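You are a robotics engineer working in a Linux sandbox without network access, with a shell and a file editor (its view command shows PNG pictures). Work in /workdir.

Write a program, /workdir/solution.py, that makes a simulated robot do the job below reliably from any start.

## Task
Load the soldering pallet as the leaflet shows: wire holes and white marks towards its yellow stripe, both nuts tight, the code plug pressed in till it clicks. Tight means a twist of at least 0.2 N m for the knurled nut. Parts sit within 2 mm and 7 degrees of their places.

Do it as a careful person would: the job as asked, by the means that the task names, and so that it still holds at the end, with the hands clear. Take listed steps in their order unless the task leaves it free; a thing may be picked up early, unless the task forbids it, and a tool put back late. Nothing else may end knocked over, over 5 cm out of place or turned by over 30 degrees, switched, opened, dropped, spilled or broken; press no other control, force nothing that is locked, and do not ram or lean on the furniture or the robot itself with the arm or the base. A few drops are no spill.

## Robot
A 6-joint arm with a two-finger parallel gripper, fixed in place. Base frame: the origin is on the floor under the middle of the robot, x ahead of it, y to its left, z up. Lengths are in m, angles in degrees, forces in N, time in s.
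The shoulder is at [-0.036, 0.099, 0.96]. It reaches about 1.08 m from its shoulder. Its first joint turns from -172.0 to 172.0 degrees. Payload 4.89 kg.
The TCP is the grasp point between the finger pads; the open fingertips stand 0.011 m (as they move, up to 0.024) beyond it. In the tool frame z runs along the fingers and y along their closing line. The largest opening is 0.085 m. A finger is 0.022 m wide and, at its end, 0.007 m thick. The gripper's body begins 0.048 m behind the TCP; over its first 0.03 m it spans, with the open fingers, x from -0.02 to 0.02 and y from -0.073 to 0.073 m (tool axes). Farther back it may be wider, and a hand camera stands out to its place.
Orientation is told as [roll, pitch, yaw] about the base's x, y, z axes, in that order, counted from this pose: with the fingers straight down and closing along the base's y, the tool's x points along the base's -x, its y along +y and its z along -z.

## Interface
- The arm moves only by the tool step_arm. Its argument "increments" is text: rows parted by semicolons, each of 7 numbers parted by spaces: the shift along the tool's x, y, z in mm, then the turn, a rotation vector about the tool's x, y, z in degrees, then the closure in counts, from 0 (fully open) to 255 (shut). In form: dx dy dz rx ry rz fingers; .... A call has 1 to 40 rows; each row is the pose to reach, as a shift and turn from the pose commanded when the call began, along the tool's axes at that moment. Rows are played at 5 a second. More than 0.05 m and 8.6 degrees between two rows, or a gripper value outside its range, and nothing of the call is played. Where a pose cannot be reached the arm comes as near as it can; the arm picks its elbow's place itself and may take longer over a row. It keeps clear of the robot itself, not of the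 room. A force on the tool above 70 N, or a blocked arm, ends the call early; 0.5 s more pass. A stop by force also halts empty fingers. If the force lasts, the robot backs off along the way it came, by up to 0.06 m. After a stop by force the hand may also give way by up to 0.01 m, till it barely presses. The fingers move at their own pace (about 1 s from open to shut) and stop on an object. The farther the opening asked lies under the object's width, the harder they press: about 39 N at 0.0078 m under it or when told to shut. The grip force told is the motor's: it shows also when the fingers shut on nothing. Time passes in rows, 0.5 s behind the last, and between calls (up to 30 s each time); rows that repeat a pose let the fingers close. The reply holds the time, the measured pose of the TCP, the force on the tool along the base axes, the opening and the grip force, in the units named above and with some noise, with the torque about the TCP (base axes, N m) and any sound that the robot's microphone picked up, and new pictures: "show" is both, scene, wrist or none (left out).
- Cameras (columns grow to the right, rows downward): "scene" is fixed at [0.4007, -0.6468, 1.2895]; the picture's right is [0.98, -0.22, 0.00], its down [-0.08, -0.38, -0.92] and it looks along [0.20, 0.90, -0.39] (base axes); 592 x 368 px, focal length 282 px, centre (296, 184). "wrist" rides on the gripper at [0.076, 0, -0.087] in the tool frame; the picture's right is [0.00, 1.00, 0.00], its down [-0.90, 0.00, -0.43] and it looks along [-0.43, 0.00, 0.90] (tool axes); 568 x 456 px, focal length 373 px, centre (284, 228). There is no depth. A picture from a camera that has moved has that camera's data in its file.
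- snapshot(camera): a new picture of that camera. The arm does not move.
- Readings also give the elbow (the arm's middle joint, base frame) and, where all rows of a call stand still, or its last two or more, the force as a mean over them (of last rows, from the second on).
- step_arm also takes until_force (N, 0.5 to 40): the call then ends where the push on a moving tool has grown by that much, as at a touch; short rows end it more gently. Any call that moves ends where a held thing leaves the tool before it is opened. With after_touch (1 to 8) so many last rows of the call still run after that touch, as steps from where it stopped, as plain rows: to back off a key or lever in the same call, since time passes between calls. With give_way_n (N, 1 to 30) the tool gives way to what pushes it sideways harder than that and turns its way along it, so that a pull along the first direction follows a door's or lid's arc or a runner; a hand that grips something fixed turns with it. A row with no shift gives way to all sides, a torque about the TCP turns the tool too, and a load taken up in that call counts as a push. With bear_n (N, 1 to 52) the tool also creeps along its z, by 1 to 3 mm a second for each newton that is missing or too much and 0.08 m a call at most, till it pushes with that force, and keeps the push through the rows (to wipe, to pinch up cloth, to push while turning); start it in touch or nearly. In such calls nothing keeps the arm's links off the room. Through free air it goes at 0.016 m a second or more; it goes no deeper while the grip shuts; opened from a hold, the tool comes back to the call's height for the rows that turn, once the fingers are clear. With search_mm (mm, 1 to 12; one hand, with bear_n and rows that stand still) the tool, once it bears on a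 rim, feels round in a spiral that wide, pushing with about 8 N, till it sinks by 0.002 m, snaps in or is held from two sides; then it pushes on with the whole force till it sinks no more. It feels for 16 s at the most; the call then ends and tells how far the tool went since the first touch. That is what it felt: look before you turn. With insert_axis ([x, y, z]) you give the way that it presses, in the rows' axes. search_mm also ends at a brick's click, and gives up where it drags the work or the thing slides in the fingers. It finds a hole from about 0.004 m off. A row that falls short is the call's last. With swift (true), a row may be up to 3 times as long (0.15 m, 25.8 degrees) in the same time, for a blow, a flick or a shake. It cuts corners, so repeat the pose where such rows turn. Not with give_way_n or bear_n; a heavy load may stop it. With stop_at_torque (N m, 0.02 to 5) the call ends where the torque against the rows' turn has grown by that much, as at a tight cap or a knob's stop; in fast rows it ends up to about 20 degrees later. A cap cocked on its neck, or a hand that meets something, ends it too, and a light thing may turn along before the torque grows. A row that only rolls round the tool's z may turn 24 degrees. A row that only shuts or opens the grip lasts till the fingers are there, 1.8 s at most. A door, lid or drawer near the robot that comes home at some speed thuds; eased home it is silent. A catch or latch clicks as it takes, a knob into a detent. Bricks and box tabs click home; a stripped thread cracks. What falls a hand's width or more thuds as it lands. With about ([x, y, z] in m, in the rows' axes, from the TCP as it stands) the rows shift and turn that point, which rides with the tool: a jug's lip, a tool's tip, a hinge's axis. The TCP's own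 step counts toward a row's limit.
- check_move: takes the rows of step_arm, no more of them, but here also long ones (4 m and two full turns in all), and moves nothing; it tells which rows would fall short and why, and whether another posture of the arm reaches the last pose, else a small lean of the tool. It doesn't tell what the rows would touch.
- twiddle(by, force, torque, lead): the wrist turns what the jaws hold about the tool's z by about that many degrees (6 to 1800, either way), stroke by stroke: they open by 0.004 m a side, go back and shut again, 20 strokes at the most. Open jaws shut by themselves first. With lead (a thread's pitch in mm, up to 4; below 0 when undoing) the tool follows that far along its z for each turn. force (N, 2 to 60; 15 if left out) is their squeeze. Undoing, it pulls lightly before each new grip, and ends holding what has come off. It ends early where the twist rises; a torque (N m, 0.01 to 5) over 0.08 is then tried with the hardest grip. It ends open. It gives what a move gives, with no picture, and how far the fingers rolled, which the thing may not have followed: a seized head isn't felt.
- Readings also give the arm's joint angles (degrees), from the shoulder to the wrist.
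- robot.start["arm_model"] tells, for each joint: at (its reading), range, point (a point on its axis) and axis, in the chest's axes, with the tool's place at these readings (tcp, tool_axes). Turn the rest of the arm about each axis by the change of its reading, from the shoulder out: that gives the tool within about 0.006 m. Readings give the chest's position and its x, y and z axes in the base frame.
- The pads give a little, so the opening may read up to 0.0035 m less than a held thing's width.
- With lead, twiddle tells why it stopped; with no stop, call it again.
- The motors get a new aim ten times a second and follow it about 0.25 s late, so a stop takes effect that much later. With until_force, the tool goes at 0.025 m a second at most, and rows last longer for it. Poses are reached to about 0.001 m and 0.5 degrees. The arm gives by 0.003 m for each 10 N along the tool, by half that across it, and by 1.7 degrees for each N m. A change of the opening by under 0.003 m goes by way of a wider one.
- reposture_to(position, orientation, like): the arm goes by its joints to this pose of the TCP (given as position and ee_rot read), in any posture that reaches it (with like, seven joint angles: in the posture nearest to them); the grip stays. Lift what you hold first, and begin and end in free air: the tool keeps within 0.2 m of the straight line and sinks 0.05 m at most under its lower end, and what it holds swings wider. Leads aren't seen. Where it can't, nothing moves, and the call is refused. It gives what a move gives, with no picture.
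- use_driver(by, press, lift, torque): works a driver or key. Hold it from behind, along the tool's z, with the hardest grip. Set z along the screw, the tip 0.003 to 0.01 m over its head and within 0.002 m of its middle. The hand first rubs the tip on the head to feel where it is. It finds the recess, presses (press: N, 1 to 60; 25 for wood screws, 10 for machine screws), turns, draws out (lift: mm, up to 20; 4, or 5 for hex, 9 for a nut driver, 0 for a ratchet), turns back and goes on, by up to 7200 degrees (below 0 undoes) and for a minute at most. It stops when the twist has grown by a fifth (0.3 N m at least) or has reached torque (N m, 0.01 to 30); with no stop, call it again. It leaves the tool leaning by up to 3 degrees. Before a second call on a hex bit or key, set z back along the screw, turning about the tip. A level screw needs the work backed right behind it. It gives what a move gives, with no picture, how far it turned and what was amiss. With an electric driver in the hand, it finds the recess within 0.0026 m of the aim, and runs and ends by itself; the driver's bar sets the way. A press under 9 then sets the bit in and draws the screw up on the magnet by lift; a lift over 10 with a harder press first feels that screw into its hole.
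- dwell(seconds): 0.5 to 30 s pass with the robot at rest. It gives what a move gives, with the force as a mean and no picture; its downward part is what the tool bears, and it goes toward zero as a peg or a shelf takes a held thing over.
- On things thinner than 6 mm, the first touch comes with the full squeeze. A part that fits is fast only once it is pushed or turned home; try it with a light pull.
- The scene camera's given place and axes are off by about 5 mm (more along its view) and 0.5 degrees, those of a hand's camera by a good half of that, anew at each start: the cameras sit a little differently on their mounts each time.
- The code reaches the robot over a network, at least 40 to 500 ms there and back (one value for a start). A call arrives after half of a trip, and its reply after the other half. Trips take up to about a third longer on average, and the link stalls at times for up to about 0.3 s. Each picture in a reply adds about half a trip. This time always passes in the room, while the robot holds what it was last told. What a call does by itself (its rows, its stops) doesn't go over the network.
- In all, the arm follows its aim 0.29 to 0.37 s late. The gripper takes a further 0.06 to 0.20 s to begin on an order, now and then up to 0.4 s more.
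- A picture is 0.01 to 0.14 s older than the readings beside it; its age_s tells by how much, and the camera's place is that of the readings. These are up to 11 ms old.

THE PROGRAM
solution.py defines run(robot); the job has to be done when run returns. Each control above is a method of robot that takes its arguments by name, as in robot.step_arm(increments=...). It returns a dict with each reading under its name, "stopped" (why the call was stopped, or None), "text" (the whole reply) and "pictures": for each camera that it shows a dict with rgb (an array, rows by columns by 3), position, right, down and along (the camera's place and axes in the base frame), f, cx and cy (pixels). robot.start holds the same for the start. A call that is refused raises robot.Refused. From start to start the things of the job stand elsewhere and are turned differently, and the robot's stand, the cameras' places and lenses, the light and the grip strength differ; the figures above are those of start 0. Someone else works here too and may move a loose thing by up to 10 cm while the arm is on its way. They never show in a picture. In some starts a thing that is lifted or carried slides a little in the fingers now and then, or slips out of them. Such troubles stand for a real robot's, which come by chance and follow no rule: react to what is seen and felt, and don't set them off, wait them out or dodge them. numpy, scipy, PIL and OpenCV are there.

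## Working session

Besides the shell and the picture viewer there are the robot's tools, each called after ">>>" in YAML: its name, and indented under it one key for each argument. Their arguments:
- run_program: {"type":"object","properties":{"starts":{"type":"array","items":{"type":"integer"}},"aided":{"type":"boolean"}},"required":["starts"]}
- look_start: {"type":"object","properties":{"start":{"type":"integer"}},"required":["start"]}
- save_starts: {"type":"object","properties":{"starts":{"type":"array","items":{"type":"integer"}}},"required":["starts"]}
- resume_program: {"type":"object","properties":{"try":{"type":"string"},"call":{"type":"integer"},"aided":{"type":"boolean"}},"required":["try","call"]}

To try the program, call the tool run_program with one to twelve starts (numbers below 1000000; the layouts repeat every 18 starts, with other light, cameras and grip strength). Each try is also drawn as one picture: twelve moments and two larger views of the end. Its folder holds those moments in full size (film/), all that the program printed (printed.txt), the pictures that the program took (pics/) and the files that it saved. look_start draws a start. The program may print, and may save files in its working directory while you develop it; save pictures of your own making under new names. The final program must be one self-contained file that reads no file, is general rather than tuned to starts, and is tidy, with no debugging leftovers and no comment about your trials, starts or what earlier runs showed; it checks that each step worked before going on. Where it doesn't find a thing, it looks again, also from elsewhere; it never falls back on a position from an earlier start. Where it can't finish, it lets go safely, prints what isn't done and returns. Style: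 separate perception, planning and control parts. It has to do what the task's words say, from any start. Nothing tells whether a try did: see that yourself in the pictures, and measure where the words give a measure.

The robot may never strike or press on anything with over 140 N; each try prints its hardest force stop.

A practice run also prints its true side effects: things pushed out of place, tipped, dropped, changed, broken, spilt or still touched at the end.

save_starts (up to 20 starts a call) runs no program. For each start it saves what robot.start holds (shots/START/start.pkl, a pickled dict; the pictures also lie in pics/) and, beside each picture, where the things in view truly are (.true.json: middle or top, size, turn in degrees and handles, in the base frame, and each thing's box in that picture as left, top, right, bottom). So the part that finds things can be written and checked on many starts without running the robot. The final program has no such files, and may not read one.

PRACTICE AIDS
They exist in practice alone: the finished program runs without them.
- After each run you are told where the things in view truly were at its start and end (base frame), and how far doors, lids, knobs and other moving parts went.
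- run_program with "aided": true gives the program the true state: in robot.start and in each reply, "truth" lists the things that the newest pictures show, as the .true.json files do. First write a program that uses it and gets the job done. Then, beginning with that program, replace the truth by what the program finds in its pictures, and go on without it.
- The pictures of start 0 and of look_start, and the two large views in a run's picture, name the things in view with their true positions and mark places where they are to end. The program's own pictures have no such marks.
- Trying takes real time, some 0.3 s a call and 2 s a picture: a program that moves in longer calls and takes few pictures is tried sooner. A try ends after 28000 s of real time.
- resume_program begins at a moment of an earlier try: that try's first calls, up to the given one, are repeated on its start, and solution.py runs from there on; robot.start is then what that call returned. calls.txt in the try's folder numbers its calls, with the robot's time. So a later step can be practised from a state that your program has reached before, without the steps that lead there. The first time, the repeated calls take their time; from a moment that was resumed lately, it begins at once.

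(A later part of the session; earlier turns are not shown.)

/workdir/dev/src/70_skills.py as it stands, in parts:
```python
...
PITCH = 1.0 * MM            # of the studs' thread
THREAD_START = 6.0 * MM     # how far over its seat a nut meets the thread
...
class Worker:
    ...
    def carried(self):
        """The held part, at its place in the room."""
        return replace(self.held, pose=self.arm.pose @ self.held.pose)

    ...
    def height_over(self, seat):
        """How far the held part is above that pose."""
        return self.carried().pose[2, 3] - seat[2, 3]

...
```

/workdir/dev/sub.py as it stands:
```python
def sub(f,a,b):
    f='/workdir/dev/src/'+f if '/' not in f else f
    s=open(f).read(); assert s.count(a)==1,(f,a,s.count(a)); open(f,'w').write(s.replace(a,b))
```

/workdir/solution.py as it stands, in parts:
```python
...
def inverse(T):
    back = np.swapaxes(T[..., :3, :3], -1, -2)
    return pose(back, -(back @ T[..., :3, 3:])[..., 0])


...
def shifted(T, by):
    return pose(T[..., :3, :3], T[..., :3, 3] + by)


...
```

```bash
cd /workdir/dev; sed -n 250,270p src/70_skills.py; cat debug.py; cat build.sh
```

```text
        arm = self.arm
        self.touch_down(seat, force=3.0)
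        angles = np.arange(8.0, min(ROLL_RANGE - arm.roll, 321), 8)
        arm.play([turned(arm.aim, turn(-Z, by), self.carried().centre) for by in angles], bear_n=3)
        arm.slide(shifted(arm.aim, MM * Z))
        caught = arm.feel(shifted(arm.aim, 6 * MM * Z), 1.2 * MM, 4.0)
        self.check_grip()
        if not caught:
            return False
        arm.aim = arm.pose.copy()
        height = THREAD_START - PITCH * angles[-1] / 360
        self.held.pose = inverse(arm.pose) @ shifted(self.carried().pose, (height - self.height_over(seat)) * Z)
        return True

    def press_in(self, place, seat):
        """Presses the held plug into its socket till it clicks. True if it is in the socket."""
        arm, clicks = self.arm, self.arm.clicks
        if self.touch_down(seat) > place.entry - 2 * MM:
            arm.bear(8, search_mm=3)
        for force in (8, 12, 16, 20):
            if arm.clicks == clicks and self.height_over(seat) > -3 * MM:


# ---- dev only: logging
import pickle as _pk, time as _time, traceback as _tb, resource as _rs, sys as _sys
_LOG={'views':[],'calls':[]}; _CAP=[2700]; _F=[None]; _PROOF=[True]
_TN={'clamp bar':'clamp bar','board':'relay board','knurled nut':'knurled nut','screw terminal':'screw terminal','relay':'cube relay','code plug':'code plug','pallet':'soldering pallet'}
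_J=[None]; _print=print
def _say(*a): _print('%6.0f'%_J[0].worker.arm.reply['clock'],*a,flush=True,file=_F[0])
def print(*a): _say('!!',*a); _print('%.0f'%_J[0].worker.arm.reply['clock'],*[str(x)[:150] for x in a])
def _mm(v): return '(%s)'%' '.join('%.1f'%(x*1000) for x in v)
def _rv(T): return '[%s]'%' '.join('%.1f'%x for x in Rotation.from_matrix(T[:3,:3]).as_rotvec(degrees=True))
def _truth(shape,T):
    ts=[t for t in (_J[0].worker.arm.reply.get('truth') or []) if t['name']==_TN.get(shape.name)]
    if not ts: return ''
    c=apply(T,shape.middle); t=min(ts,key=lambda t:np.linalg.norm(c-t['centre']))
    return ' true:%s tilt %s/%.0f yaw %s/%.1f'%(_mm(c-t['centre']),t.get('tilt'),angle(T[:3,2],Z),t.get('yaw'),np.degrees(np.arctan2(T[1,0],T[0,0])))
def _wrap(owner,name,after=None,before=None):
    f=getattr(owner,name) if not isinstance(owner,dict) else owner[name]
    def g(*a,**k):
        if before: before(*a,**k)
        r=f(*a,**k)
        if after: after(r,*a,**k)
        return r
    if isinstance(owner,dict): owner[name]=g
    else: setattr(owner,name,g)
def _view(r,w):
    p=dict(w.arm.reply['pictures']['wrist']); p.pop('rgb'); r.n=len(_LOG['views'])
    _LOG['views'].append(_pk.dumps(dict(pic=p,call=len(_LOG['calls']),tool=r.tool,gap=r.gap,mount=w.camera.mount.copy(),gains=w.camera.gains,light=w.camera.table_light,truth=w.arm.reply.get('truth'),held=w.held and (w.held.shape.name,w.held.pose.copy()),things=[(t.shape.name,t.pose.copy()) for t in w.scene.things],clock=w.arm.reply['clock'])))
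_wrap(Worker,'view',_view)
G=globals()
def _setup(robot): pass
_wrap(G,'identify',lambda r,t,v,s:_say('identify',t.shape.name,'v%s'%[x.n for x in v],'lead %.2f'%r[1],*(('e%.2f a%.2f'%(r[0].edges,r[0].area),'at',_mm(apply(r[0].pose,t.shape.middle)-_J[0].scene.pallet.pose[:3,3]),'tilt %.0f'%angle(r[0].pose[:3,2],Z),_truth(t.shape,r[0].pose)) if r[0] else ('NONE',_truth(t.shape,t.pose)))))
_wrap(G,'find_in_hand',lambda r,h,v:_say(' in hand v%d e%.2f a%.2f moved'%(v.n,r.edges,r.area),_mm(apply(r.pose,h.shape.middle)-h.centre),_rv(r.pose@inverse(h.pose)),'gap %.1f'%(v.gap*1000),_truth(h.shape,v.tool@r.pose)))
def _plan(w,part,p):
    _say(' pick','D' if p.pallet is not None else 'A%.0f'%angle(p.end[:3,2],Z),'SKIM'*bool(p.skims),'c%.1f w%.0f tip%s tilt %.0f>%.0f play %.0f/%.0f'%(p.cost,p.width*1000,_mm(apply(p.grip,fingertip(p.width)*Z)),angle((p.start@p.grip)[:3,2],-Z),angle((p.end@p.grip)[:3,2],-Z),p.play*1000,p.end_play*1000))
_wrap(Worker,'pick_up',lambda r,w,part,p:_say(' lifted gap %.1f grip %.0f'%(w.arm.gap*1000,w.arm.reply['grip_force'])),_plan)
_SEAT=[None]
_wrap(Worker,'bring_to',lambda r,w,p:_SEAT.__setitem__(0,r))
def _state(w):
    s=''
    if w.held and _SEAT[0] is not None:
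        D=inverse(_J[0].scene.pallet.pose)[:3,:3]; T=w.arm.pose@w.held.pose; s='off%s %s'%(_mm(D@(T-_SEAT[0])[:3,3]),_rv(pose(D)@T@inverse(_SEAT[0])@pose(D.T)))
    return s+' F%s gap %.1f'%(np.round(w.arm.reply['wrist_force'],1).tolist(),w.arm.gap*1000)
def _extra(t): return ' | '.join(l for l in t.split('\n') if l and not any(l.startswith(k) for k in ('clock','position','ee_rot','wrist_','finger_gap','grip_force','joint ang','elbow','chest','mean force','truth','joints allow','stopped')))[:200]
_wrap(Worker,'bring_to',lambda r,w,p:_say(' over',_state(w)))
_wrap(Arm,'feel',lambda r,a,*x,**k:r and _say('  touch',_sys._getframe(2).f_code.co_name,_state(_J[0].worker),'short %.1f'%(distance(a.pose,x[0])*1000),'' if 'changed by as much' in str(a.reply['stopped']) else a.reply['stopped']))
_wrap(Arm,'bear',lambda r,a,*x,**k:_say('  bear',x,_state(_J[0].worker),str(a.reply['stopped'])[:14],_extra(a.reply['text'])))
_wrap(Arm,'ease_off',lambda r,a:_say('  eased',_state(_J[0].worker)))
def _nuts(w):
    if 'truth' not in w.arm.robot.start: return
    keep=w.arm.reply; w.view(); ts=w.arm.reply.get('truth') or []; w.arm.reply=keep
    _say('   truth',[(t['name'][-3:],round(t['centre'][1],3),t['foot_top_z'][0],t['yaw'],t['tilt']) for t in ts if t['name'] in('knurled nut','clamp bar') and t['centre'][2]>.772])
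_wrap(Arm,'spin',lambda r,a,*x,**k:k and _say('  spin',['%.0f'%v for v in x],k['stop_at_torque'],'rolled %.0f z %.1f roll %.0f'%(r,(a.pose[2,3]-TABLE)*1000,a.roll),_state(_J[0].worker),'T %.2f grip %.0f'%(a.reply['wrist_torque'][2],a.reply['grip_force']),str(a.reply['stopped'])[:34]))
_wrap(Worker,'screw',lambda r,w,*a:_nuts(w))
_wrap(Worker,'tighten',lambda r,w,*a:_nuts(w))
_wrap(Worker,'start_nut',lambda r,w,p,s:(_say('  started',r),_nuts(w)),lambda w,p,s:_nuts(w))
_wrap(Worker,'press_home',lambda r,w,p,s:_say('  press home',r))
_wrap(Worker,'let_go',lambda r,w,p:_SEAT.__setitem__(0,None),lambda w,p:_say(' let go',_state(w)))
_wrap(Worker,'pick_up',None,lambda w,*a:_SEAT.__setitem__(0,None))
_call0=Arm._call
class _Cap(BaseException): pass
def _call1(self,control,**k):
    if self.reply['clock']>_CAP[0]: raise _Cap()
    aim=self.aim.copy(); _call0(self,control,**k); r=self.reply
    _LOG['calls'].append(_pk.dumps(dict(control=control,args=k,aim=aim,pose=self.pose,reply={a:b for a,b in r.items() if a not in('pictures','truth')})))
    for key in r:
        if key not in _KEYS and r[key] is not None and not key.startswith('stopped in row'): _say('  KEY',key,r[key])
    if r['stopped'] and not any(w in r['stopped'] for w in ('changed by as much','it sank and bears','the torque grew')): _say('  STOP',r['stopped'],np.round(r['wrist_force'],1).tolist())
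_KEYS=['stopped','text','clock','position','ee_rot','wrist_force','wrist_torque','finger_gap','grip_force','joint angles','elbow','chest position','chest axes','pictures','truth','mean force','fingers rolled','strokes',"joints allow a turn about the tool's z of",'the tool went since the first touch']
Arm._call=_call1
_mp=Scene.move_pallet
def _mp1(s,T):
    d=inverse(s.pallet.pose)@T
    if distance(d,pose())>.0003 or turn_between(d,pose())>.12: _say('  pallet moved',_mm(d[:3,3]),_rv(d))
    _mp(s,T)
Scene.move_pallet=_mp1
_wrap(Scene,'take_stock',lambda r,s,v,**k:_say('stock v%d-%d'%(v[0].n,v[-1].n),' '.join('%s:%.2f'%(t.shape.name.split()[-1],t.merit) for t in s.loose if t.shape in SIGNS),'missing',[sh.name for sh in SIGNS if s.missing(sh)]+[sh.name for sh in FURNISHINGS if not s.parts(sh)]))
_wrap(G,'still_there',lambda r,t,v,s,*x:(not r or len(v)==1 and _LAST[0].score<1.1) and _say('  still there' if r else '  GONE',t.shape.name,[x.n for x in v],'e%.2f a%.2f view %.2f'%(_LAST[0].edges,_LAST[0].area,_LAST[0].in_view),_mm(apply(_LAST[0].pose,t.shape.middle)-t.centre),_truth(t.shape,t.pose)))
_ref=refine
def refine(shape,T,views,*a,**k):
    f=_ref(shape,T,views,*a,**k); _LAST[0]=f
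    if _sys._getframe(1).f_code.co_name=='follow_pallet' and f.edges<.6: _say('  pallet e%.2f'%f.edges,[v.n for v in views])
    return f
_LAST=[None]
def _sip(r,place,pal,views,scr):
    f=r or _LAST[0]; T=place.on(pal)
    _say(' in place' if r else ' NOT in place',place.shape.name,'v%s'%[v.n for v in views],'e%.2f a%.2f w%.2f'%(f.edges,f.area,f.in_view),_mm((inverse(T)@f.pose)[:3,3]),_rv(inverse(T)@f.pose),_truth(place.shape,T))
_wrap(G,'seen_in_place',_sip)
def _proof(j):
    w=j.worker; a=w.arm
    for place in NUT_PLACES:
        if place not in j.scene.loaded: continue
        w.reach_nut(j.scene.loaded[place]); _nuts(w); a.set_opening(0); T=a.pose.copy(); t0=a.reply['wrist_torque'][2]
        a.play(a.aim@pose(turn(Z,np.arange(1,31)*.5)),stop_at_torque=.22)
        _say('   proof turned %.1f torque %.2f>%.2f grip %.0f'%(turn_between(T,a.pose),t0,a.reply['wrist_torque'][2],a.reply['grip_force']),a.reply['stopped'])
        a.set_opening(.04); _nuts(w); w.rise()
def run(robot):
    t0=_time.process_time(); _F[0]=open('log.txt','w'); j=Job(robot); _J[0]=j; _setup(robot)
    try:
        j.run()
        if _PROOF[0]: _proof(j)
    except _Cap: print('CAP')
    except Exception: _say(_tb.format_exc()); _print(_tb.format_exc()[-600:])
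    finally:
        _pk.dump({k:[_pk.loads(x) for x in v] for k,v in _LOG.items()},open('views.pkl','wb')); print('cpu %.0f s, %d views, %d MB'%(_time.process_time()-t0,len(_LOG['views']),_rs.getrusage(0).ru_maxrss//1024)); _F[0].close()
#!/bin/bash
cd /workdir; cat dev/src/*.py "$@" > solution.py; python3 -c "import ast;ast.parse(open('solution.py').read())"
```

```bash
cd /workdir/dev; cat src/00_head.py src/60_arm.py
```

```text
"""Loads the soldering pallet: terminals, relays, boards, clamp bar, nuts and code plug.

The file has five parts: geometry and the shapes of the things, perception, planning,
control, and the job that ties them together. Lengths are in metres unless a name or a
comment says millimetres, angles are in degrees, and a pose is a 4 x 4 matrix.
"""
from contextlib import suppress
from dataclasses import dataclass, field, replace
from functools import cached_property, lru_cache, partial
from itertools import islice, product

import cv2
import numpy as np
from scipy import ndimage
from scipy.linalg import block_diag
from scipy.spatial.transform import Rotation

# ======================================================================================
# Geometry
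# ======================================================================================

MM = 0.001
X, Y, Z = np.eye(3)


def unit(v):
    v = np.asarray(v, float)
    return v / np.maximum(np.linalg.norm(v, axis=-1, keepdims=True), 1e-12)


def pose(rotation=np.eye(3), position=(0.0, 0.0, 0.0)):
    """One pose, or a stack of them."""
    rotation, position = np.asarray(rotation, float), np.asarray(position, float)
    result = np.zeros(np.broadcast_shapes(rotation.shape[:-2], position.shape[:-1]) + (4, 4))
    result[..., :3, :3], result[..., :3, 3], result[..., 3, 3] = rotation, position, 1.0
    return result


def inverse(T):
    back = np.swapaxes(T[..., :3, :3], -1, -2)
    return pose(back, -(back @ T[..., :3, 3:])[..., 0])


def apply(T, points):
    """Points (n, 3) under one pose or a stack of poses; a single point under one pose."""
    points = np.asarray(points, float)
    if points.ndim == 1:
        return T[..., :3, :3] @ points + T[..., :3, 3]
    return points @ np.swapaxes(T[..., :3, :3], -1, -2) + T[..., None, :3, 3]


def turn(axis, degrees):
    """Rotation matrix about an axis; a stack of them for several angles."""
    return Rotation.from_rotvec(np.radians(degrees)[..., None] * unit(axis)).as_matrix()


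def turn_onto(a, b):
    """The smallest rotation that takes direction a to direction b."""
    axis = np.cross(a, b)
    if np.linalg.norm(axis) < 1e-9:
        axis = np.cross(a, X if abs(unit(a)[0]) < 0.9 else Y)
    return turn(axis, angle(a, b))


def shifted(T, by):
    return pose(T[..., :3, :3], T[..., :3, 3] + by)


def turned(T, rotation, about):
    return pose(rotation @ T[:3, :3], about + rotation @ (T[:3, 3] - about))


def angle(a, b):
    return np.degrees(np.arccos(np.clip(np.sum(unit(a) * unit(b), axis=-1), -1, 1)))


def turn_between(A, B):
    trace = np.sum(A[..., :3, :3] * B[..., :3, :3], axis=(-1, -2))
    return np.degrees(np.arccos(np.clip((trace - 1) / 2, -1, 1)))


def distance(A, B):
    return np.linalg.norm(A[..., :3, 3] - B[..., :3, 3], axis=-1)


def blend(A, B, share):
    """The poses that lie so far along the straight way from A to B."""
    share = np.asarray(share, float)[..., None]
    spin = Rotation.from_matrix(B[:3, :3] @ A[:3, :3].T).as_rotvec()
    return pose(Rotation.from_rotvec(share * spin).as_matrix() @ A[:3, :3],
                A[:3, 3] + share * (B[:3, 3] - A[:3, 3]))


def nudged(T, change):
    """T shifted by change[:3] and turned about its own origin by change[3:] (radians)."""
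    return pose(Rotation.from_rotvec(change[..., 3:]).as_matrix() @ T[..., :3, :3],
                T[..., :3, 3] + change[..., :3])


def looking(heading, slant):
    """The direction that leans by `slant` from straight down, towards that heading."""
    return turn(Z, float(heading)) @ turn(Y, -float(slant)) @ -Z


# ======================================================================================
# Control
# ======================================================================================

class Setback(Exception):
    """A step didn't work out; looking again and trying again may help."""


class Arm:
    """Turns poses into rows, and keeps track of the commanded and the measured pose."""

    def __init__(self, robot):
        self.robot, self.clicks = robot, 0
        self._read(robot.start)
        self.aim = self.pose.copy()
        self.opening = self.gap

    def _read(self, reply):
        self.reply = reply
        rotation = Rotation.from_euler("xyz", reply["ee_rot"], degrees=True).as_matrix()
        self.pose = pose(rotation @ np.diag([-1.0, 1.0, -1.0]), reply["position"])
        self.gap = reply["finger_gap"]
        self.roll = reply["joint angles"][-1]
        self.clicks += any(word in str(reply.get("heard")) for word in ("click", "snap"))

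    def _call(self, control, **arguments):
        try:
            self._read(getattr(self.robot, control)(**arguments))
        except self.robot.Refused as refusal:
            raise Setback(f"the robot refused a move ({refusal})") from None

    def _rows(self, poses):
        counts = int(np.clip(round(255 * (1 - self.opening / FULL_GAP)), 0, 255))
        steps = inverse(self.aim) @ np.asarray(poses)
        numbers = np.c_[steps[:, :3, 3] / MM,
                        Rotation.from_matrix(steps[:, :3, :3]).as_rotvec(degrees=True)]
        return "; ".join(" ".join(f"{v:.3f}" for v in row) + f" {counts}" for row in numbers)

    def play(self, poses, **options):
        """Runs through the poses. False if the robot stopped or fell short."""
        poses = np.asarray(poses)
        for first in range(0, len(poses), 40):
            rows = poses[first:first + 40]
            self._call("step_arm", increments=self._rows(rows), **options)
            if (self.reply["stopped"] or "bear_n" in options or distance(self.pose, rows[-1]) > 0.005
                    or turn_between(self.pose, rows[-1]) > 2):
                self.aim = self.pose.copy()
                return False
            self.aim = rows[-1].copy()
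        return True

    def slide(self, goal, step=0.02, spin=6.0, **options):
        """Moves in a straight line, in rows of the given length and turn."""
        count = int(np.ceil(max(distance(self.aim, goal) / step, turn_between(self.aim, goal) / spin, 1)))
        return self.play(blend(self.aim, goal, np.arange(1, count + 1) / count), **options)

    def feel(self, goal, step=3 * MM, force=4.0):
        """Moves slowly in a straight line. True if something was met on the way."""
        return not self.slide(goal, step, until_force=force) and bool(self.reply["stopped"])

    def settle(self, goal, within=0.3 * MM):
        """Takes out what is left between the measured pose and the goal, in free air."""
        for _ in range(3):
            if distance(self.pose, goal) < within and turn_between(self.pose, goal) < 0.3:
                break
            self.aim = self.pose.copy()
            if not self.slide(goal, 0.01):
                break
        self.aim = self.pose.copy()

    def bear(self, force, **options):
        """Pushes straight down with that force."""
        self.play([self.aim] * 4, bear_n=force, insert_axis=list(-self.aim[2, :3]), **options)

    def ease_off(self):
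        """Backs off upwards till the hand barely presses."""
        for _ in range(4):
            push = self.reply["wrist_force"][2]
            if push > 3:
                self.slide(shifted(self.aim, 0.33 * MM * push * Z))
            self.aim = self.pose.copy()

    def spin(self, by, step=23.0, **options):
        """Rolls the tool about its z, in rows of the given turn. Gives how far it rolled."""
        before, count = self.roll, int(abs(by) / step) + 1
        self.play(self.aim @ pose(turn(Z, np.r_[1:count + 1, count] * by / count)), **options)
        return self.roll - before

    def set_opening(self, opening):
        self.opening = float(np.clip(opening, 0, FULL_GAP))
        self.play([self.aim])

    def picture(self):
        self.play([self.aim], show="wrist")
        return self.reply["pictures"]["wrist"]
```

```bash
cd /workdir/dev; cat src/70_skills.py
```

```text
CRUISE = TABLE + 0.045      # the hand stays above this on its way, in case a thing has been moved
SQUEEZE = 8 * MM            # how far under a part's width the fingers are told to close
PITCH = 1.0 * MM            # of the studs' thread
THREAD_START = 6.0 * MM     # how far over its seat a nut meets the thread
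SLACK = 0.7 * MM            # how far over its seat a nut waits till both are on
SNUG, TIGHT, FIRM = 0.14, 0.22, 0.35    # twists of a nut in N m: on the bar, enough, and aimed at
NUT_WIDTH = 2 * NUT.high[0]
ROLL_RANGE = 168.0          # how far the last joint is turned either way


class Worker:
    """The robot's skills: going, looking, picking up, setting down and fitting."""

    def __init__(self, robot, scene):
        self.arm, self.scene, self.camera = Arm(robot), scene, Camera()
        self.mover = Mover(Kinematics(robot.start))
        scene_camera = pose(position=robot.start["pictures"]["scene"]["position"])
        self.fixed = [Obstacle(scene_camera, np.full(3, 0.05))]
        self.planner = Planner(self.mover, self.fixed)
        self.held = self.plan = None    # the part in the fingers, in the tool frame, and its plan

    # ---- Going and looking

    def obstacles(self):
        floor = floor_at(CRUISE if self.scene.leaflets else TABLE + 0.3)
        return obstacles_of(self.scene.things) + self.fixed + [floor]

    def route(self, goal):
        load = apply(self.held.pose, self.held.shape.edges.points[::4]) if self.held else None
        gap = max(self.arm.gap, self.arm.opening)
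        return self.mover.route(self.arm.aim, goal, gap, self.obstacles(), load)

    def travel(self, goal):
        for _ in range(3):
            rows = self.route(goal)
            if rows is None:
                break
            if self.arm.play(rows):
                return
            if self.arm.reply["stopped"]:
                self.check_grip()
                raise Setback("the arm was stopped on its way")
        raise Setback("there is no free way for the arm")

    def rise(self):
        """Takes the open hand up, clear of the things."""
        self.arm.slide(shifted(self.arm.aim, RISES[-1] * way_out(self.arm.aim)), 0.012)

    def view(self):
        return View(self.arm.picture(), self.arm.pose, self.arm.gap, self.camera)

    def look(self, target, directions, reach, above=8.0, costs=0.0):
        """A view of the target along the cheapest of the directions that can be had; or None."""
        self.arm.opening = FULL_GAP
        tools = np.array([self.mover.viewpoints(target, way, reach, above) for way in directions])
        costs = (np.reshape(costs, (-1, 1)) + 0.3 * self.mover.effort(self.arm.aim, tools)
                 + angle(tools[..., :3, 2], -Z)).ravel()
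        tools, obstacles = tools.reshape(-1, 4, 4), self.obstacles()

        def blocked(some):
            return np.where(self.mover.room(tools[some], FULL_GAP, obstacles) > 4 * MM, 0, np.inf)

        for _, i in islice(ranked(costs, blocked), 12):
            if self.route(tools[i]) is not None:
                self.travel(tools[i])
                return self.view()
        return None

    def look_around(self, thing, count, views=(), slant=33):
        """The given views of a thing and so many more, from directions far apart."""
        reach = 0.27 if thing.shape.radius > 0.1 else 0.185
        angles = np.array(list(product(np.arange(0, 360, 20), (slant, slant - 18, slant + 12))))
        directions = np.array([looking(*pair) for pair in angles])
        points = apply(thing.pose, thing.shape.bulk.corners)
        screens = near(self.scene.without(thing), thing.centre, reach)
        hidden = np.array([np.mean(np.any([other.hides(points, thing.centre - reach * way)
                                           for other in screens], axis=0)) for way in directions])
        views = list(views)
        for _ in range(count):
            apart = np.min([np.full(len(directions), 55.0)]
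                           + [angle(directions, thing.centre - view.eye) for view in views], axis=0)
            costs = 150 * hidden - 3 * apart + 2 * np.abs(angles[:, 1] - slant)
            view = self.look(thing.centre, directions, reach, costs=costs)
            views += [view] if view else []
        if not views:
            raise Setback(f"the {thing.shape.name} can't be looked at")
        return views

    def follow_pallet(self, views):
        if not self.scene.follow_pallet(views, [self.carried()] if self.held else []):
            raise Setback("the pallet is no longer where it was")

    # ---- Holding

    def carried(self):
        """The held part, at its place in the room."""
        return replace(self.held, pose=self.arm.pose @ self.held.pose)

    def holding(self):
        return self.arm.gap > self.plan.width - SQUEEZE / 2

    def check_grip(self):
        if self.held and not self.holding():
            raise Setback(f"the {self.held.shape.name} has slipped out of the fingers")

    def check_hold(self):
        """Looks how the part sits in the fingers. Gives the view."""
        view = self.view()
        self.check_grip()
        fit = find_in_hand(self.held, view)
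        if fit.edges > 0.5:
            self.held.pose = fit.pose
        return view

    def tool_for(self, part_pose, rise=0.0):
        return shifted(part_pose, rise * Z) @ inverse(self.held.pose)

    def reach_down(self, tool, part):
        """Lowers the open fingers round a part, ready to stop at a touch."""
        arm, out = self.arm, way_out(tool)
        arm.settle(shifted(tool, RISES[-1] * out), within=MM)
        if arm.feel(shifted(tool, 2 * MM * out), 4 * MM) and distance(arm.pose, tool) > 3 * MM:
            raise Setback(f"the fingers met something on the way to the {part.shape.name}")
        arm.settle(tool, within=0.35 * MM)

    def skim(self, width):
        """Closes the fingers along the surface that a flat part lies on."""
        arm = self.arm
        arm.set_opening(width + 2 * PLAYS[-1])
        arm.feel(shifted(arm.aim, -5 * MM * way_out(arm.aim)), 1.2 * MM, 2.5)
        arm.bear(4)
        arm.opening = width - SQUEEZE
        arm.bear(4)
        arm.ease_off()

    def grasp(self, part, plan):
        """Closes the fingers on the part that they are round."""
        arm = self.arm
        if plan.skims:
            self.skim(plan.width)
        else:
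            arm.set_opening(plan.width - SQUEEZE)
        if not -SQUEEZE / 2 < arm.gap - plan.width < 1.5 * MM:
            arm.set_opening(plan.width + 2 * plan.play)
            raise Setback(f"the fingers didn't close on the {part.shape.name} as they should")
        planned, measured = inverse(plan.grip), inverse(arm.pose) @ plan.start
        self.held = Thing(part.shape, shifted(planned, (measured - planned)[:3, 3] * [1, 0, 1]))
        self.plan = plan
        self.scene.loose.remove(part)

    def lift(self):
        """Lifts the held part clear of the things. One that is stuck is let go."""
        arm, name = self.arm, self.held.shape.name
        start, out = arm.aim, way_out(arm.aim)
        if arm.feel(shifted(start, 0.02 * out), force=7):
            self.check_grip()
            self.let_go(self.plan.play)
            raise Setback(f"the {name} didn't come free")
        arm.slide(shifted(start, RISES[-1] * out), 0.012)
        self.check_grip()

    def pick_up(self, part, plan):
        tool = plan.start @ plan.grip
        self.arm.opening = plan.width + 2 * plan.play
        try:
            self.travel(shifted(tool, RISES[-1] * way_out(tool)))
            if not still_there(part, [self.view()], self.scene.screens(part), 2.5 * MM):
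                raise Setback(f"the {part.shape.name} is no longer where it was")
            self.reach_down(tool, part)
            self.grasp(part, plan)
            self.lift()
        except Setback:
            self.planner.failures.append(tool)
            raise

    def let_go(self, play):
        """Opens the fingers, and notes the part as lying there. Gives the part."""
        part, self.held = self.carried(), None
        self.scene.loose.append(part)
        self.arm.set_opening(self.plan.width + 2 * play)
        return part

    def set_down(self, end, play):
        """Lowers the held part onto a surface and lets go. Gives the part."""
        arm = self.arm
        self.travel(self.tool_for(end, RISES[-1]))
        self.check_hold()
        touched = (arm.feel(self.tool_for(end, 8 * MM))
                   or arm.feel(self.tool_for(end, -8 * MM), 1.2 * MM, 2.5))
        self.check_grip()
        if not touched:
            raise Setback("there was nothing to set the part down on")
        arm.slide(shifted(arm.aim, 0.4 * MM * Z))
        part = self.let_go(play)
        part.pose = toppled(part)
        if drag_out(arm.aim).any():
            arm.feel(shifted(arm.aim, drag_out(arm.aim) + MM * Z), force=8)
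        self.rise()
        return part

    # ---- Fitting

    def bring_to(self, place):
        """Carries the held part to just over its place. Gives its pose when seated."""
        arm, scene = self.arm, self.scene
        twin = inverse(self.plan.pallet) @ self.plan.end
        high = max(place.entry + 0.02, CRUISE + 0.02 - self.plan.end[2, 3])
        self.travel(self.tool_for(scene.pallet.pose @ twin, high))
        self.follow_pallet([self.check_hold()])
        seat = scene.pallet.pose @ twin
        if place.shape is NUT and angle(self.held.pose[:3, 2], -Z) > 3:
            raise Setback("the nut has turned in the fingers")
        if arm.feel(self.tool_for(seat, place.entry + 5 * MM), 4 * MM):
            self.check_grip()
            raise Setback(f"something is in the way of the {place.shape.name}")
        self.check_hold()
        arm.settle(self.tool_for(seat, place.entry + 3 * MM))
        return seat

    def height_over(self, seat):
        """How far the held part is above that pose."""
        return self.carried().pose[2, 3] - seat[2, 3]

    def touch_down(self, seat, force=4.0):
        """Lowers the held part till it meets something. Gives its height over the seat."""
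        depth = self.height_over(seat) + 3 * MM
        self.arm.feel(shifted(self.arm.aim, -depth * Z), 1.2 * MM, force)
        self.check_grip()
        return self.height_over(seat)

    def push(self, force, **options):
        """Pushes the held part down, and eases off again."""
        self.arm.bear(force, **options)
        self.arm.ease_off()
        self.check_grip()

    def lower_into(self, place, seat):
        """Lowers the held part, feeling for the opening. True if it went in."""
        first = self.touch_down(seat)
        entered = max(3.5 * MM, first - 0.6 * place.entry)
        for _ in range(2):
            if self.height_over(seat) > entered:
                self.push(10, search_mm=4)
        if entered >= first > 1.2 * MM:
            self.push(8)
        return self.height_over(seat) < entered

    def start_nut(self, place, seat):
        """Turns the held nut onto its stud. True if it then withstands a light pull."""
        arm = self.arm
        self.touch_down(seat, force=3.0)
        angles = np.arange(8.0, min(ROLL_RANGE - arm.roll, 321), 8)
        arm.play([turned(arm.aim, turn(-Z, by), self.carried().centre) for by in angles], bear_n=3)
        arm.slide(shifted(arm.aim, MM * Z))
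        caught = arm.feel(shifted(arm.aim, 6 * MM * Z), 1.2 * MM, 4.0)
        self.check_grip()
        if not caught:
            return False
        arm.aim = arm.pose.copy()
        height = THREAD_START - PITCH * angles[-1] / 360
        self.held.pose = inverse(arm.pose) @ shifted(self.carried().pose, (height - self.height_over(seat)) * Z)
        return True

    def press_in(self, place, seat):
        """Presses the held plug into its socket till it clicks. True if it is in the socket."""
        arm, clicks = self.arm, self.arm.clicks
        if self.touch_down(seat) > place.entry - 2 * MM:
            arm.bear(8, search_mm=3)
        for force in (8, 12, 16, 20):
            if arm.clicks == clicks and self.height_over(seat) > -3 * MM:
                arm.bear(force)
        arm.ease_off()
        self.check_grip()
        self.held.fast = arm.clicks > clicks
        return self.held.fast or self.height_over(seat) < place.entry - 3 * MM

    def fit(self, place):
        """Puts the held part into its place and lets go. Gives the part."""
        insert = {NUT: self.start_nut, PLUG: self.press_in}.get(place.shape, self.lower_into)
        for _ in range(2):
            seat = self.bring_to(place)
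            if insert(place, seat):
                part = self.let_go(self.plan.end_play)
                if place.shape is NUT:
                    self.run_down(part, seat)
                self.rise()
                return part
            self.lift()
        raise Setback(f"the {place.shape.name} doesn't go in")

    # ---- Making fast

    def reach_nut(self, nut):
        """Puts the open fingers round a nut that is on its stud."""
        plan = self.planner.around_nut(nut, self.scene.without(nut))
        if not plan:
            raise Setback("the fingers can't get at the nut")
        tool, before = plan.start @ plan.grip, self.scene.pallet.pose
        self.arm.opening = plan.width + 2 * plan.play
        self.travel(shifted(tool, RISES[-1] * Z))
        self.follow_pallet([self.view()])
        self.reach_down(self.scene.pallet.pose @ inverse(before) @ tool, nut)

    def stroke(self, by, torque, step=23.0):
        """Winds the open fingers back, grips the nut, turns it and lets go.

        Gives how far the fingers rolled, and whether the twist rose to that torque."""
        arm = self.arm
        if arm.roll + by > ROLL_RANGE:
            arm.spin(max(ROLL_RANGE - by, -ROLL_RANGE) - arm.roll)
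        arm.set_opening(0.0)
        gripped = abs(arm.gap - NUT_WIDTH) < 3 * MM
        rolled = arm.spin(min(by, ROLL_RANGE - arm.roll), step, stop_at_torque=torque) if gripped else 0
        resisted = "torque" in str(arm.reply["stopped"])
        arm.set_opening(NUT_WIDTH + 8 * MM)
        if not gripped:
            raise Setback("the nut is not between the fingers")
        return rolled, resisted

    def screw(self, nut, seat, by):
        """Turns the nut between the open fingers so far down, or till it meets the bar. True then."""
        arm = self.arm
        arm.settle(shifted(arm.aim, (seat[2, 3] + 3.5 * MM + fingertip(NUT_WIDTH) - arm.aim[2, 3]) * Z), MM)
        strokes = int(np.ceil(by / (2 * ROLL_RANGE)))
        for _ in range(strokes):
            rolled, resisted = self.stroke(by / strokes, SNUG)
            nut.pose = shifted(nut.pose, -PITCH * rolled / 360 * Z)
            if resisted:
                return True
        return False

    def run_down(self, nut, seat):
        """Turns the nut between the open fingers down its stud, but leaves it loose.

        Tightened alone, it would lever the bar's other end up off its stud."""
        self.screw(nut, seat, 360 * (nut.pose[2, 3] - seat[2, 3] - SLACK) / PITCH)

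    def tighten(self, nut, seat):
        """Turns a nut home. If the fingers slip before it is firm, tests that it is tight."""
        self.reach_nut(nut)
        tight = self.screw(nut, seat, 1300) and (
            self.stroke(200, FIRM, step=8)[1] or any(self.stroke(40, TIGHT, step=8)[1] for _ in range(3)))
        self.rise()
        if not tight:
            raise Setback("the nut doesn't get tight")
        nut.pose = seat

    def press_home(self, plug, seat):
        """Presses on the plug's top with shut fingers. True if it clicks or is all the way in."""
        arm, clicks = self.arm, self.arm.clicks
        top = apply(seat, PLUG.high[2] * Z)
        tools = pose(turn(Z, np.arange(0.0, 360, 30)) @ turn(X, 180.0), top + fingertip(0) * Z)
        tool = tools[np.argmin(self.mover.effort(arm.aim, tools))]
        arm.opening = 0.0
        self.travel(shifted(tool, (plug.pose[2, 3] - seat[2, 3] + 0.02) * Z))
        if arm.feel(shifted(tool, -3 * MM * Z), 1.5 * MM):
            for force in (10, 20, 30):
                if arm.clicks == clicks:
                    arm.bear(force)
        home = arm.clicks > clicks or abs(arm.pose[2, 3] - tool[2, 3]) < MM
        arm.ease_off()
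        self.rise()
        return home
```

```bash
cd /workdir/dev; cat src/80_job.py
```

```text
# ======================================================================================
# The job
# ======================================================================================

# The pallet is inspected after each stage, before the next one covers it.
STAGES = (TERMINAL_PLACES + RELAY_PLACES, BOARD_PLACES, (BAR_PLACE,), NUT_PLACES, (PLUG_PLACE,))
PALLET_VIEWS = ((0, 5), (90, 35), (0, 45), (-90, 35), (180, 15))    # headings and slants


class Job:
    """Goes through the leaflet's steps, and starts a step anew when it goes wrong."""

    def __init__(self, robot):
        self.scene = Scene()
        self.worker = Worker(robot, self.scene)
        self.sweeps = 0
        self.focus = None           # where the hand last worked
        self.uninspected = set()    # places that were worked at after their last inspection

    # ---- Looking the table over

    def find_pallet(self):
        """Looks from high up till the pallet is seen. Gives the view that shows it."""
        worker, scene, shape = self.worker, self.scene, self.scene.pallet_shape()
        targets = [(0.6, 0.33), (0.6, 0.5), (0.6, 0.1), (0.5, 0.3), (0.6, -0.15), (0.7, 0.35)]
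        for x, y in ([scene.pallet.pose[:2, 3]] if scene.pallet else []) + targets:
            view = worker.look(np.array([x, y, TABLE]), [unit([0.35, 0, -1])], 0.52)
            if not view:
                continue
            if not scene.pallet:
                worker.camera.balance(view.rgb)
            fit = find_standing(shape, Chart([view], (x - 0.35, y - 0.5), (x + 0.45, y + 0.55)))
            if fit and fit.score > 0.9:
                scene.pallet = scene.pallet or Thing(PALLET, fit.pose)
                scene.move_pallet(fit.pose)
                return view
        raise Setback("the pallet wasn't found")

    def view_pallet(self, angles):
        target, views = self.scene.pallet.pose[:3, 3] + 0.02 * Z, []
        for heading, slant in angles:
            ways = [looking(heading + aside, slant) for aside in (0, 15, -15)]
            views.append(self.worker.look(target, ways, 0.24, costs=[0, 60, 60]))
        if not any(views):
            raise Setback("the pallet can't be looked at")
        return [view for view in views if view]

    def measure_pallet(self, views):
        """Fits the pallet to views from all sides; that also shows how the camera is mounted."""
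        scene, views = self.scene, views + self.view_pallet(PALLET_VIEWS)
        seeds = climb(PALLET, scene.pallet.pose[None], views, 3 * MM, 5, freedom=LEVEL)[0]
        scene.move_pallet(refine(PALLET, seeds[0], views, STANDING, reaches=(12, 8, 5, 3, 2),
                                 calibrate=True).pose)

    def sweep(self, offsets, middle):
        """Views of the table around a point; each sweep looks from other directions."""
        aside, views = (0.0, 0.4, -0.4)[self.sweeps % 3], []
        self.sweeps += 1
        for offset in offsets:
            target = np.r_[middle[:2] + offset, TABLE]
            ahead = 0.1 if target[0] < self.scene.pallet.pose[0, 3] else 0.33
            ways = unit([[ahead, aside, -1], [ahead + 0.25, aside / 2, -1]])
            views.append(self.worker.look(target, ways, 0.36, above=10, costs=[0, 60]))
        return [view for view in views if view]

    def sweep_table(self):
        rows = np.linspace(0.27, -0.37, 5) if self.sweeps else np.linspace(0.22, -0.32, 4)
        offsets = [(-0.13, y) for y in rows] + [(0.05, y) for y in rows[::-1]]
        return self.sweep(offsets, self.scene.pallet.pose[:3, 3])

    def sweep_around(self, point):
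        return self.sweep([(-0.05, 0.07), (-0.05, -0.07), (0.05, -0.07), (0.05, 0.07)], point)

    def begin(self):
        """Finds the pallet, the leaflets behind it, and the things on the table."""
        arm, scene = self.worker.arm, self.scene
        arm.slide(shifted(arm.aim, max(TABLE + 0.36 - arm.aim[2, 3], 0) * Z), 0.04)
        overview = self.find_pallet()
        self.focus = middle = scene.pallet.pose[:3, 3]
        scene.leaflets = [find_leaflet([overview], middle)]
        views = self.sweep_table()
        self.measure_pallet(views + [overview])
        scene.leaflets = [find_leaflet(views + [overview], middle - y * Y) for y in (0, 0.5)]
        scene.take_stock(views)
        if any(scene.missing(shape) for shape in SIGNS):
            scene.take_stock(views + self.sweep_table(), anywhere=True)

    def examine(self, part):
        """Measures a part from close by."""
        worker, scene = self.worker, self.scene
        self.focus = part.centre
        views = worker.look_around(part, 3)
        fit, lead = identify(part, views, scene.screens(part))
        for _ in range(3):
            if not fit or lead > 0.1:
                break
            part.pose = fit.pose
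            views = worker.look_around(part, 1, views, slant=45)
            fit, lead = identify(part, views, scene.screens(part))
        if not fit:
            scene.discard(part)
            raise Setback(f"the {part.shape.name} is not where it was thought to be")
        part.pose, part.merit = fit.pose, fit.merit

    def inspect(self, places):
        """Looks at the pallet from three sides. Parts that don't sit right count as loose again."""
        scene, views = self.scene, self.view_pallet(PALLET_VIEWS[1:4])
        self.worker.follow_pallet(views)
        for place in places:
            part = scene.loaded[place]
            fit = seen_in_place(place, scene.pallet, views, scene.screens(part))
            scene.unload(place)
            if fit:
                part.pose = fit.pose
                scene.load(place, part)
            self.uninspected.discard(place)

    # ---- Loading

    def next_part(self, place):
        """A loose part for the place: one that lies there already, else the least covered."""
        scene = self.scene
        for part in scene.parts(place.shape):
            if self.worker.planner.failures_at(part) >= 3 and part.merit < 1.35:
                scene.discard(part)
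        for _ in range(3):
            if scene.parts(place.shape):
                there = scene.lying_in(place)
                return min(scene.parts(place.shape), key=lambda part: (
                    part not in there, len(scene.lying_on(part)), -part.merit))
            scene.take_stock(self.sweep_table(), anywhere=True)
            scene.decoys.clear()
        raise Setback(f"no {place.shape.name} was found")

    def plan_aside(self, part):
        others = self.scene.without(part)
        return self.worker.planner.aside(part, others, self.scene.table.free_surfaces(others))

    def move_aside(self, part, plan):
        if not plan:
            raise Setback(f"the fingers can't get at the {part.shape.name}")
        self.worker.pick_up(part, plan)
        part = self.worker.set_down(plan.end, plan.end_play)
        self.focus = part.centre
        return part

    def load(self, place):
        """Brings a part into its place, setting it down between if it lies awkwardly."""
        worker, scene = self.worker, self.scene
        part = self.next_part(place)
        for moves in range(6):
            self.examine(part)
            for some in scene.open_places(part.shape):
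                if some.takes(part.pose, scene.pallet):
                    return scene.load(some, part)
            in_the_way = [other for other in scene.lying_on(part) + scene.lying_in(place)
                          if other is not part]
            if in_the_way:
                self.examine(in_the_way[0])
                self.move_aside(in_the_way[0], self.plan_aside(in_the_way[0]))
                continue
            plan = worker.planner.direct(part, place, scene.pallet, scene.without(part))
            detour = self.plan_aside(part) if not plan or plan.cost > 3 else None
            if not plan or detour and detour.cost + 1 + moves < plan.cost:
                part = self.move_aside(part, detour)
                continue
            worker.pick_up(part, plan)
            self.focus = place.on(scene.pallet)[:3, 3]
            self.uninspected.add(place)
            part = worker.fit(place)
            if part.fast or seen_in_place(place, scene.pallet, [worker.view()], scene.screens(part)):
                return scene.load(place, part)
        raise Setback(f"the {place.shape.name} can't be brought into its place")

    def tighten_nuts(self):
        """Tightens one nut, then the other, and then the first once more."""
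        worker, scene = self.worker, self.scene
        self.uninspected.update(NUT_PLACES)
        for place in NUT_PLACES:
            if scene.height_over(place) > 2.5 * MM:
                worker.reach_nut(scene.loaded[place])
                worker.run_down(scene.loaded[place], place.on(scene.pallet))
                worker.rise()
        for place in (NUT_PLACES[1], *NUT_PLACES):
            self.focus = scene.loaded[place].centre
            worker.tighten(scene.loaded[place], place.on(scene.pallet))
        for place in NUT_PLACES:
            scene.loaded[place].fast = True

    def press_plug(self):
        """Presses a plug home that stands in its socket and has not clicked yet."""
        plug = self.scene.loaded[PLUG_PLACE]
        self.uninspected.add(PLUG_PLACE)
        self.focus = plug.centre
        plug.fast = self.worker.press_home(plug, PLUG_PLACE.on(self.scene.pallet))
        if not plug.fast:
            raise Setback("the plug doesn't click")

    # ---- Going on after a setback

    def free_hand(self):
        """Takes the hand up, and sets down what it holds."""
        worker, scene = self.worker, self.scene
        if worker.held and not worker.holding():
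            self.focus, worker.held = worker.arm.pose[:3, 3], None
        if not worker.held:
            return worker.rise()
        worker.lift()
        part, grip, plan = worker.carried(), inverse(worker.held.pose), worker.plan
        up = min(part.shape.rests, key=lambda up: angle(up, -grip[:3, 2]))
        berth = worker.planner.berth(part, grip, plan.width, up, scene.things,
                                     scene.table.free_surfaces(scene.things))
        self.focus = worker.set_down(*(berth or (plan.start, plan.play))).centre

    def recover(self):
        """Frees the hand, and looks what has changed."""
        scene = self.scene
        self.free_hand()
        if scene.table:
            self.worker.follow_pallet([self.find_pallet()] + self.view_pallet(PALLET_VIEWS[1:2]))
            scene.take_stock(self.sweep_around(self.focus))
            self.uninspected.update(scene.exposed_near(self.focus))

    def next_step(self):
        """The first step that is still to be done, or None."""
        loaded = self.scene.loaded
        if not self.scene.table:
            return self.begin
        for places in STAGES:
            for place in places:
                if place not in loaded:
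                    return partial(self.load, place)
            if self.uninspected.intersection(places):
                return partial(self.inspect, self.uninspected.intersection(places))
            if any(place.shape.round and not loaded[place].fast for place in places):
                return self.tighten_nuts if places is NUT_PLACES else self.press_plug
        return None

    def work(self):
        """Takes step after step, till the job is done or too many have gone wrong in a row."""
        setbacks = 0
        for _ in range(90):
            try:
                if setbacks:
                    self.recover()
                step = self.next_step()
                if not step:
                    return
                step()
                setbacks = 0
            except Setback as setback:
                print(f"Setback: {setback}.")
                setbacks += 1
                if setbacks > 8:
                    return

    def left_to_do(self):
        loaded = self.scene.loaded
        left = [f"a {place.shape.name} is not in its place" for place in PLACES if place not in loaded]
        left += ["a nut is not tight" if part.shape is NUT else "the plug has not clicked"
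                 for part in loaded.values() if part.shape.round and not part.fast]
        return left

    def run(self):
        try:
            self.work()
        finally:
            for _ in range(2):
                with suppress(Setback):
                    self.free_hand()
                    break
            left = self.left_to_do()
            print(f"Not done: {'; '.join(left)}." if left else "The pallet is loaded.")


def run(robot):
    Job(robot).run()
```

```bash
cd /workdir/dev; export OMP_NUM_THREADS=1 OPENBLAS_NUM_THREADS=1
python3 - <<'E'
from sub import sub
sub('70_skills.py','''        height = THREAD_START - PITCH * angles[-1] / 360
        self.held.pose = inverse(arm.pose) @ shifted(self.carried().pose, (height - self.height_over(seat)) * Z)
''','''        error = THREAD_START - PITCH * angles[-1] / 360 - self.height_over(seat)
        self.held.pose = inverse(arm.pose) @ shifted(self.carried().pose, error * Z)
''')
sub('./debug.py','_CAP=[2700]','_CAP=[2400]')
E
python3 lint.py; ./build.sh dev/debug.py; wc -l ../solution.py
```

```text
unused globals ['FRONT', 'run']
unused methods/attrs []
unknown attrs ['CELL']
long lines 1 of 2594
2699 ../solution.py
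```

```bash
cd /workdir/dev; awk 'length>110{print FILENAME":"FNR": "length": "$0}' src/*.py; cat lint.py | tail -5
```

```text
stored={n.attr for n in ast.walk(tree) if isinstance(n,ast.Attribute) and isinstance(n.ctx,ast.Store)}|{f.target.id for c in ast.walk(tree) if isinstance(c,ast.ClassDef) for f in c.body if isinstance(f,ast.AnnAssign)}
print('unused methods/attrs',sorted(m for m in (meths|stored)-attrs if not m.startswith('__')))
own={n.attr for n in ast.walk(tree) if isinstance(n,ast.Attribute) and (isinstance(n.value,ast.Name) and n.value.id in('self','arm','scene','worker','plan','place') or isinstance(n.value,ast.Attribute) and n.value.attr in('arm','scene','worker','plan','planner','mover'))}
print('unknown attrs',sorted(own-meths-stored))
print('long lines',sum(len(l)>110 for l in src.split('\n')),'of',src.count('\n'))
```

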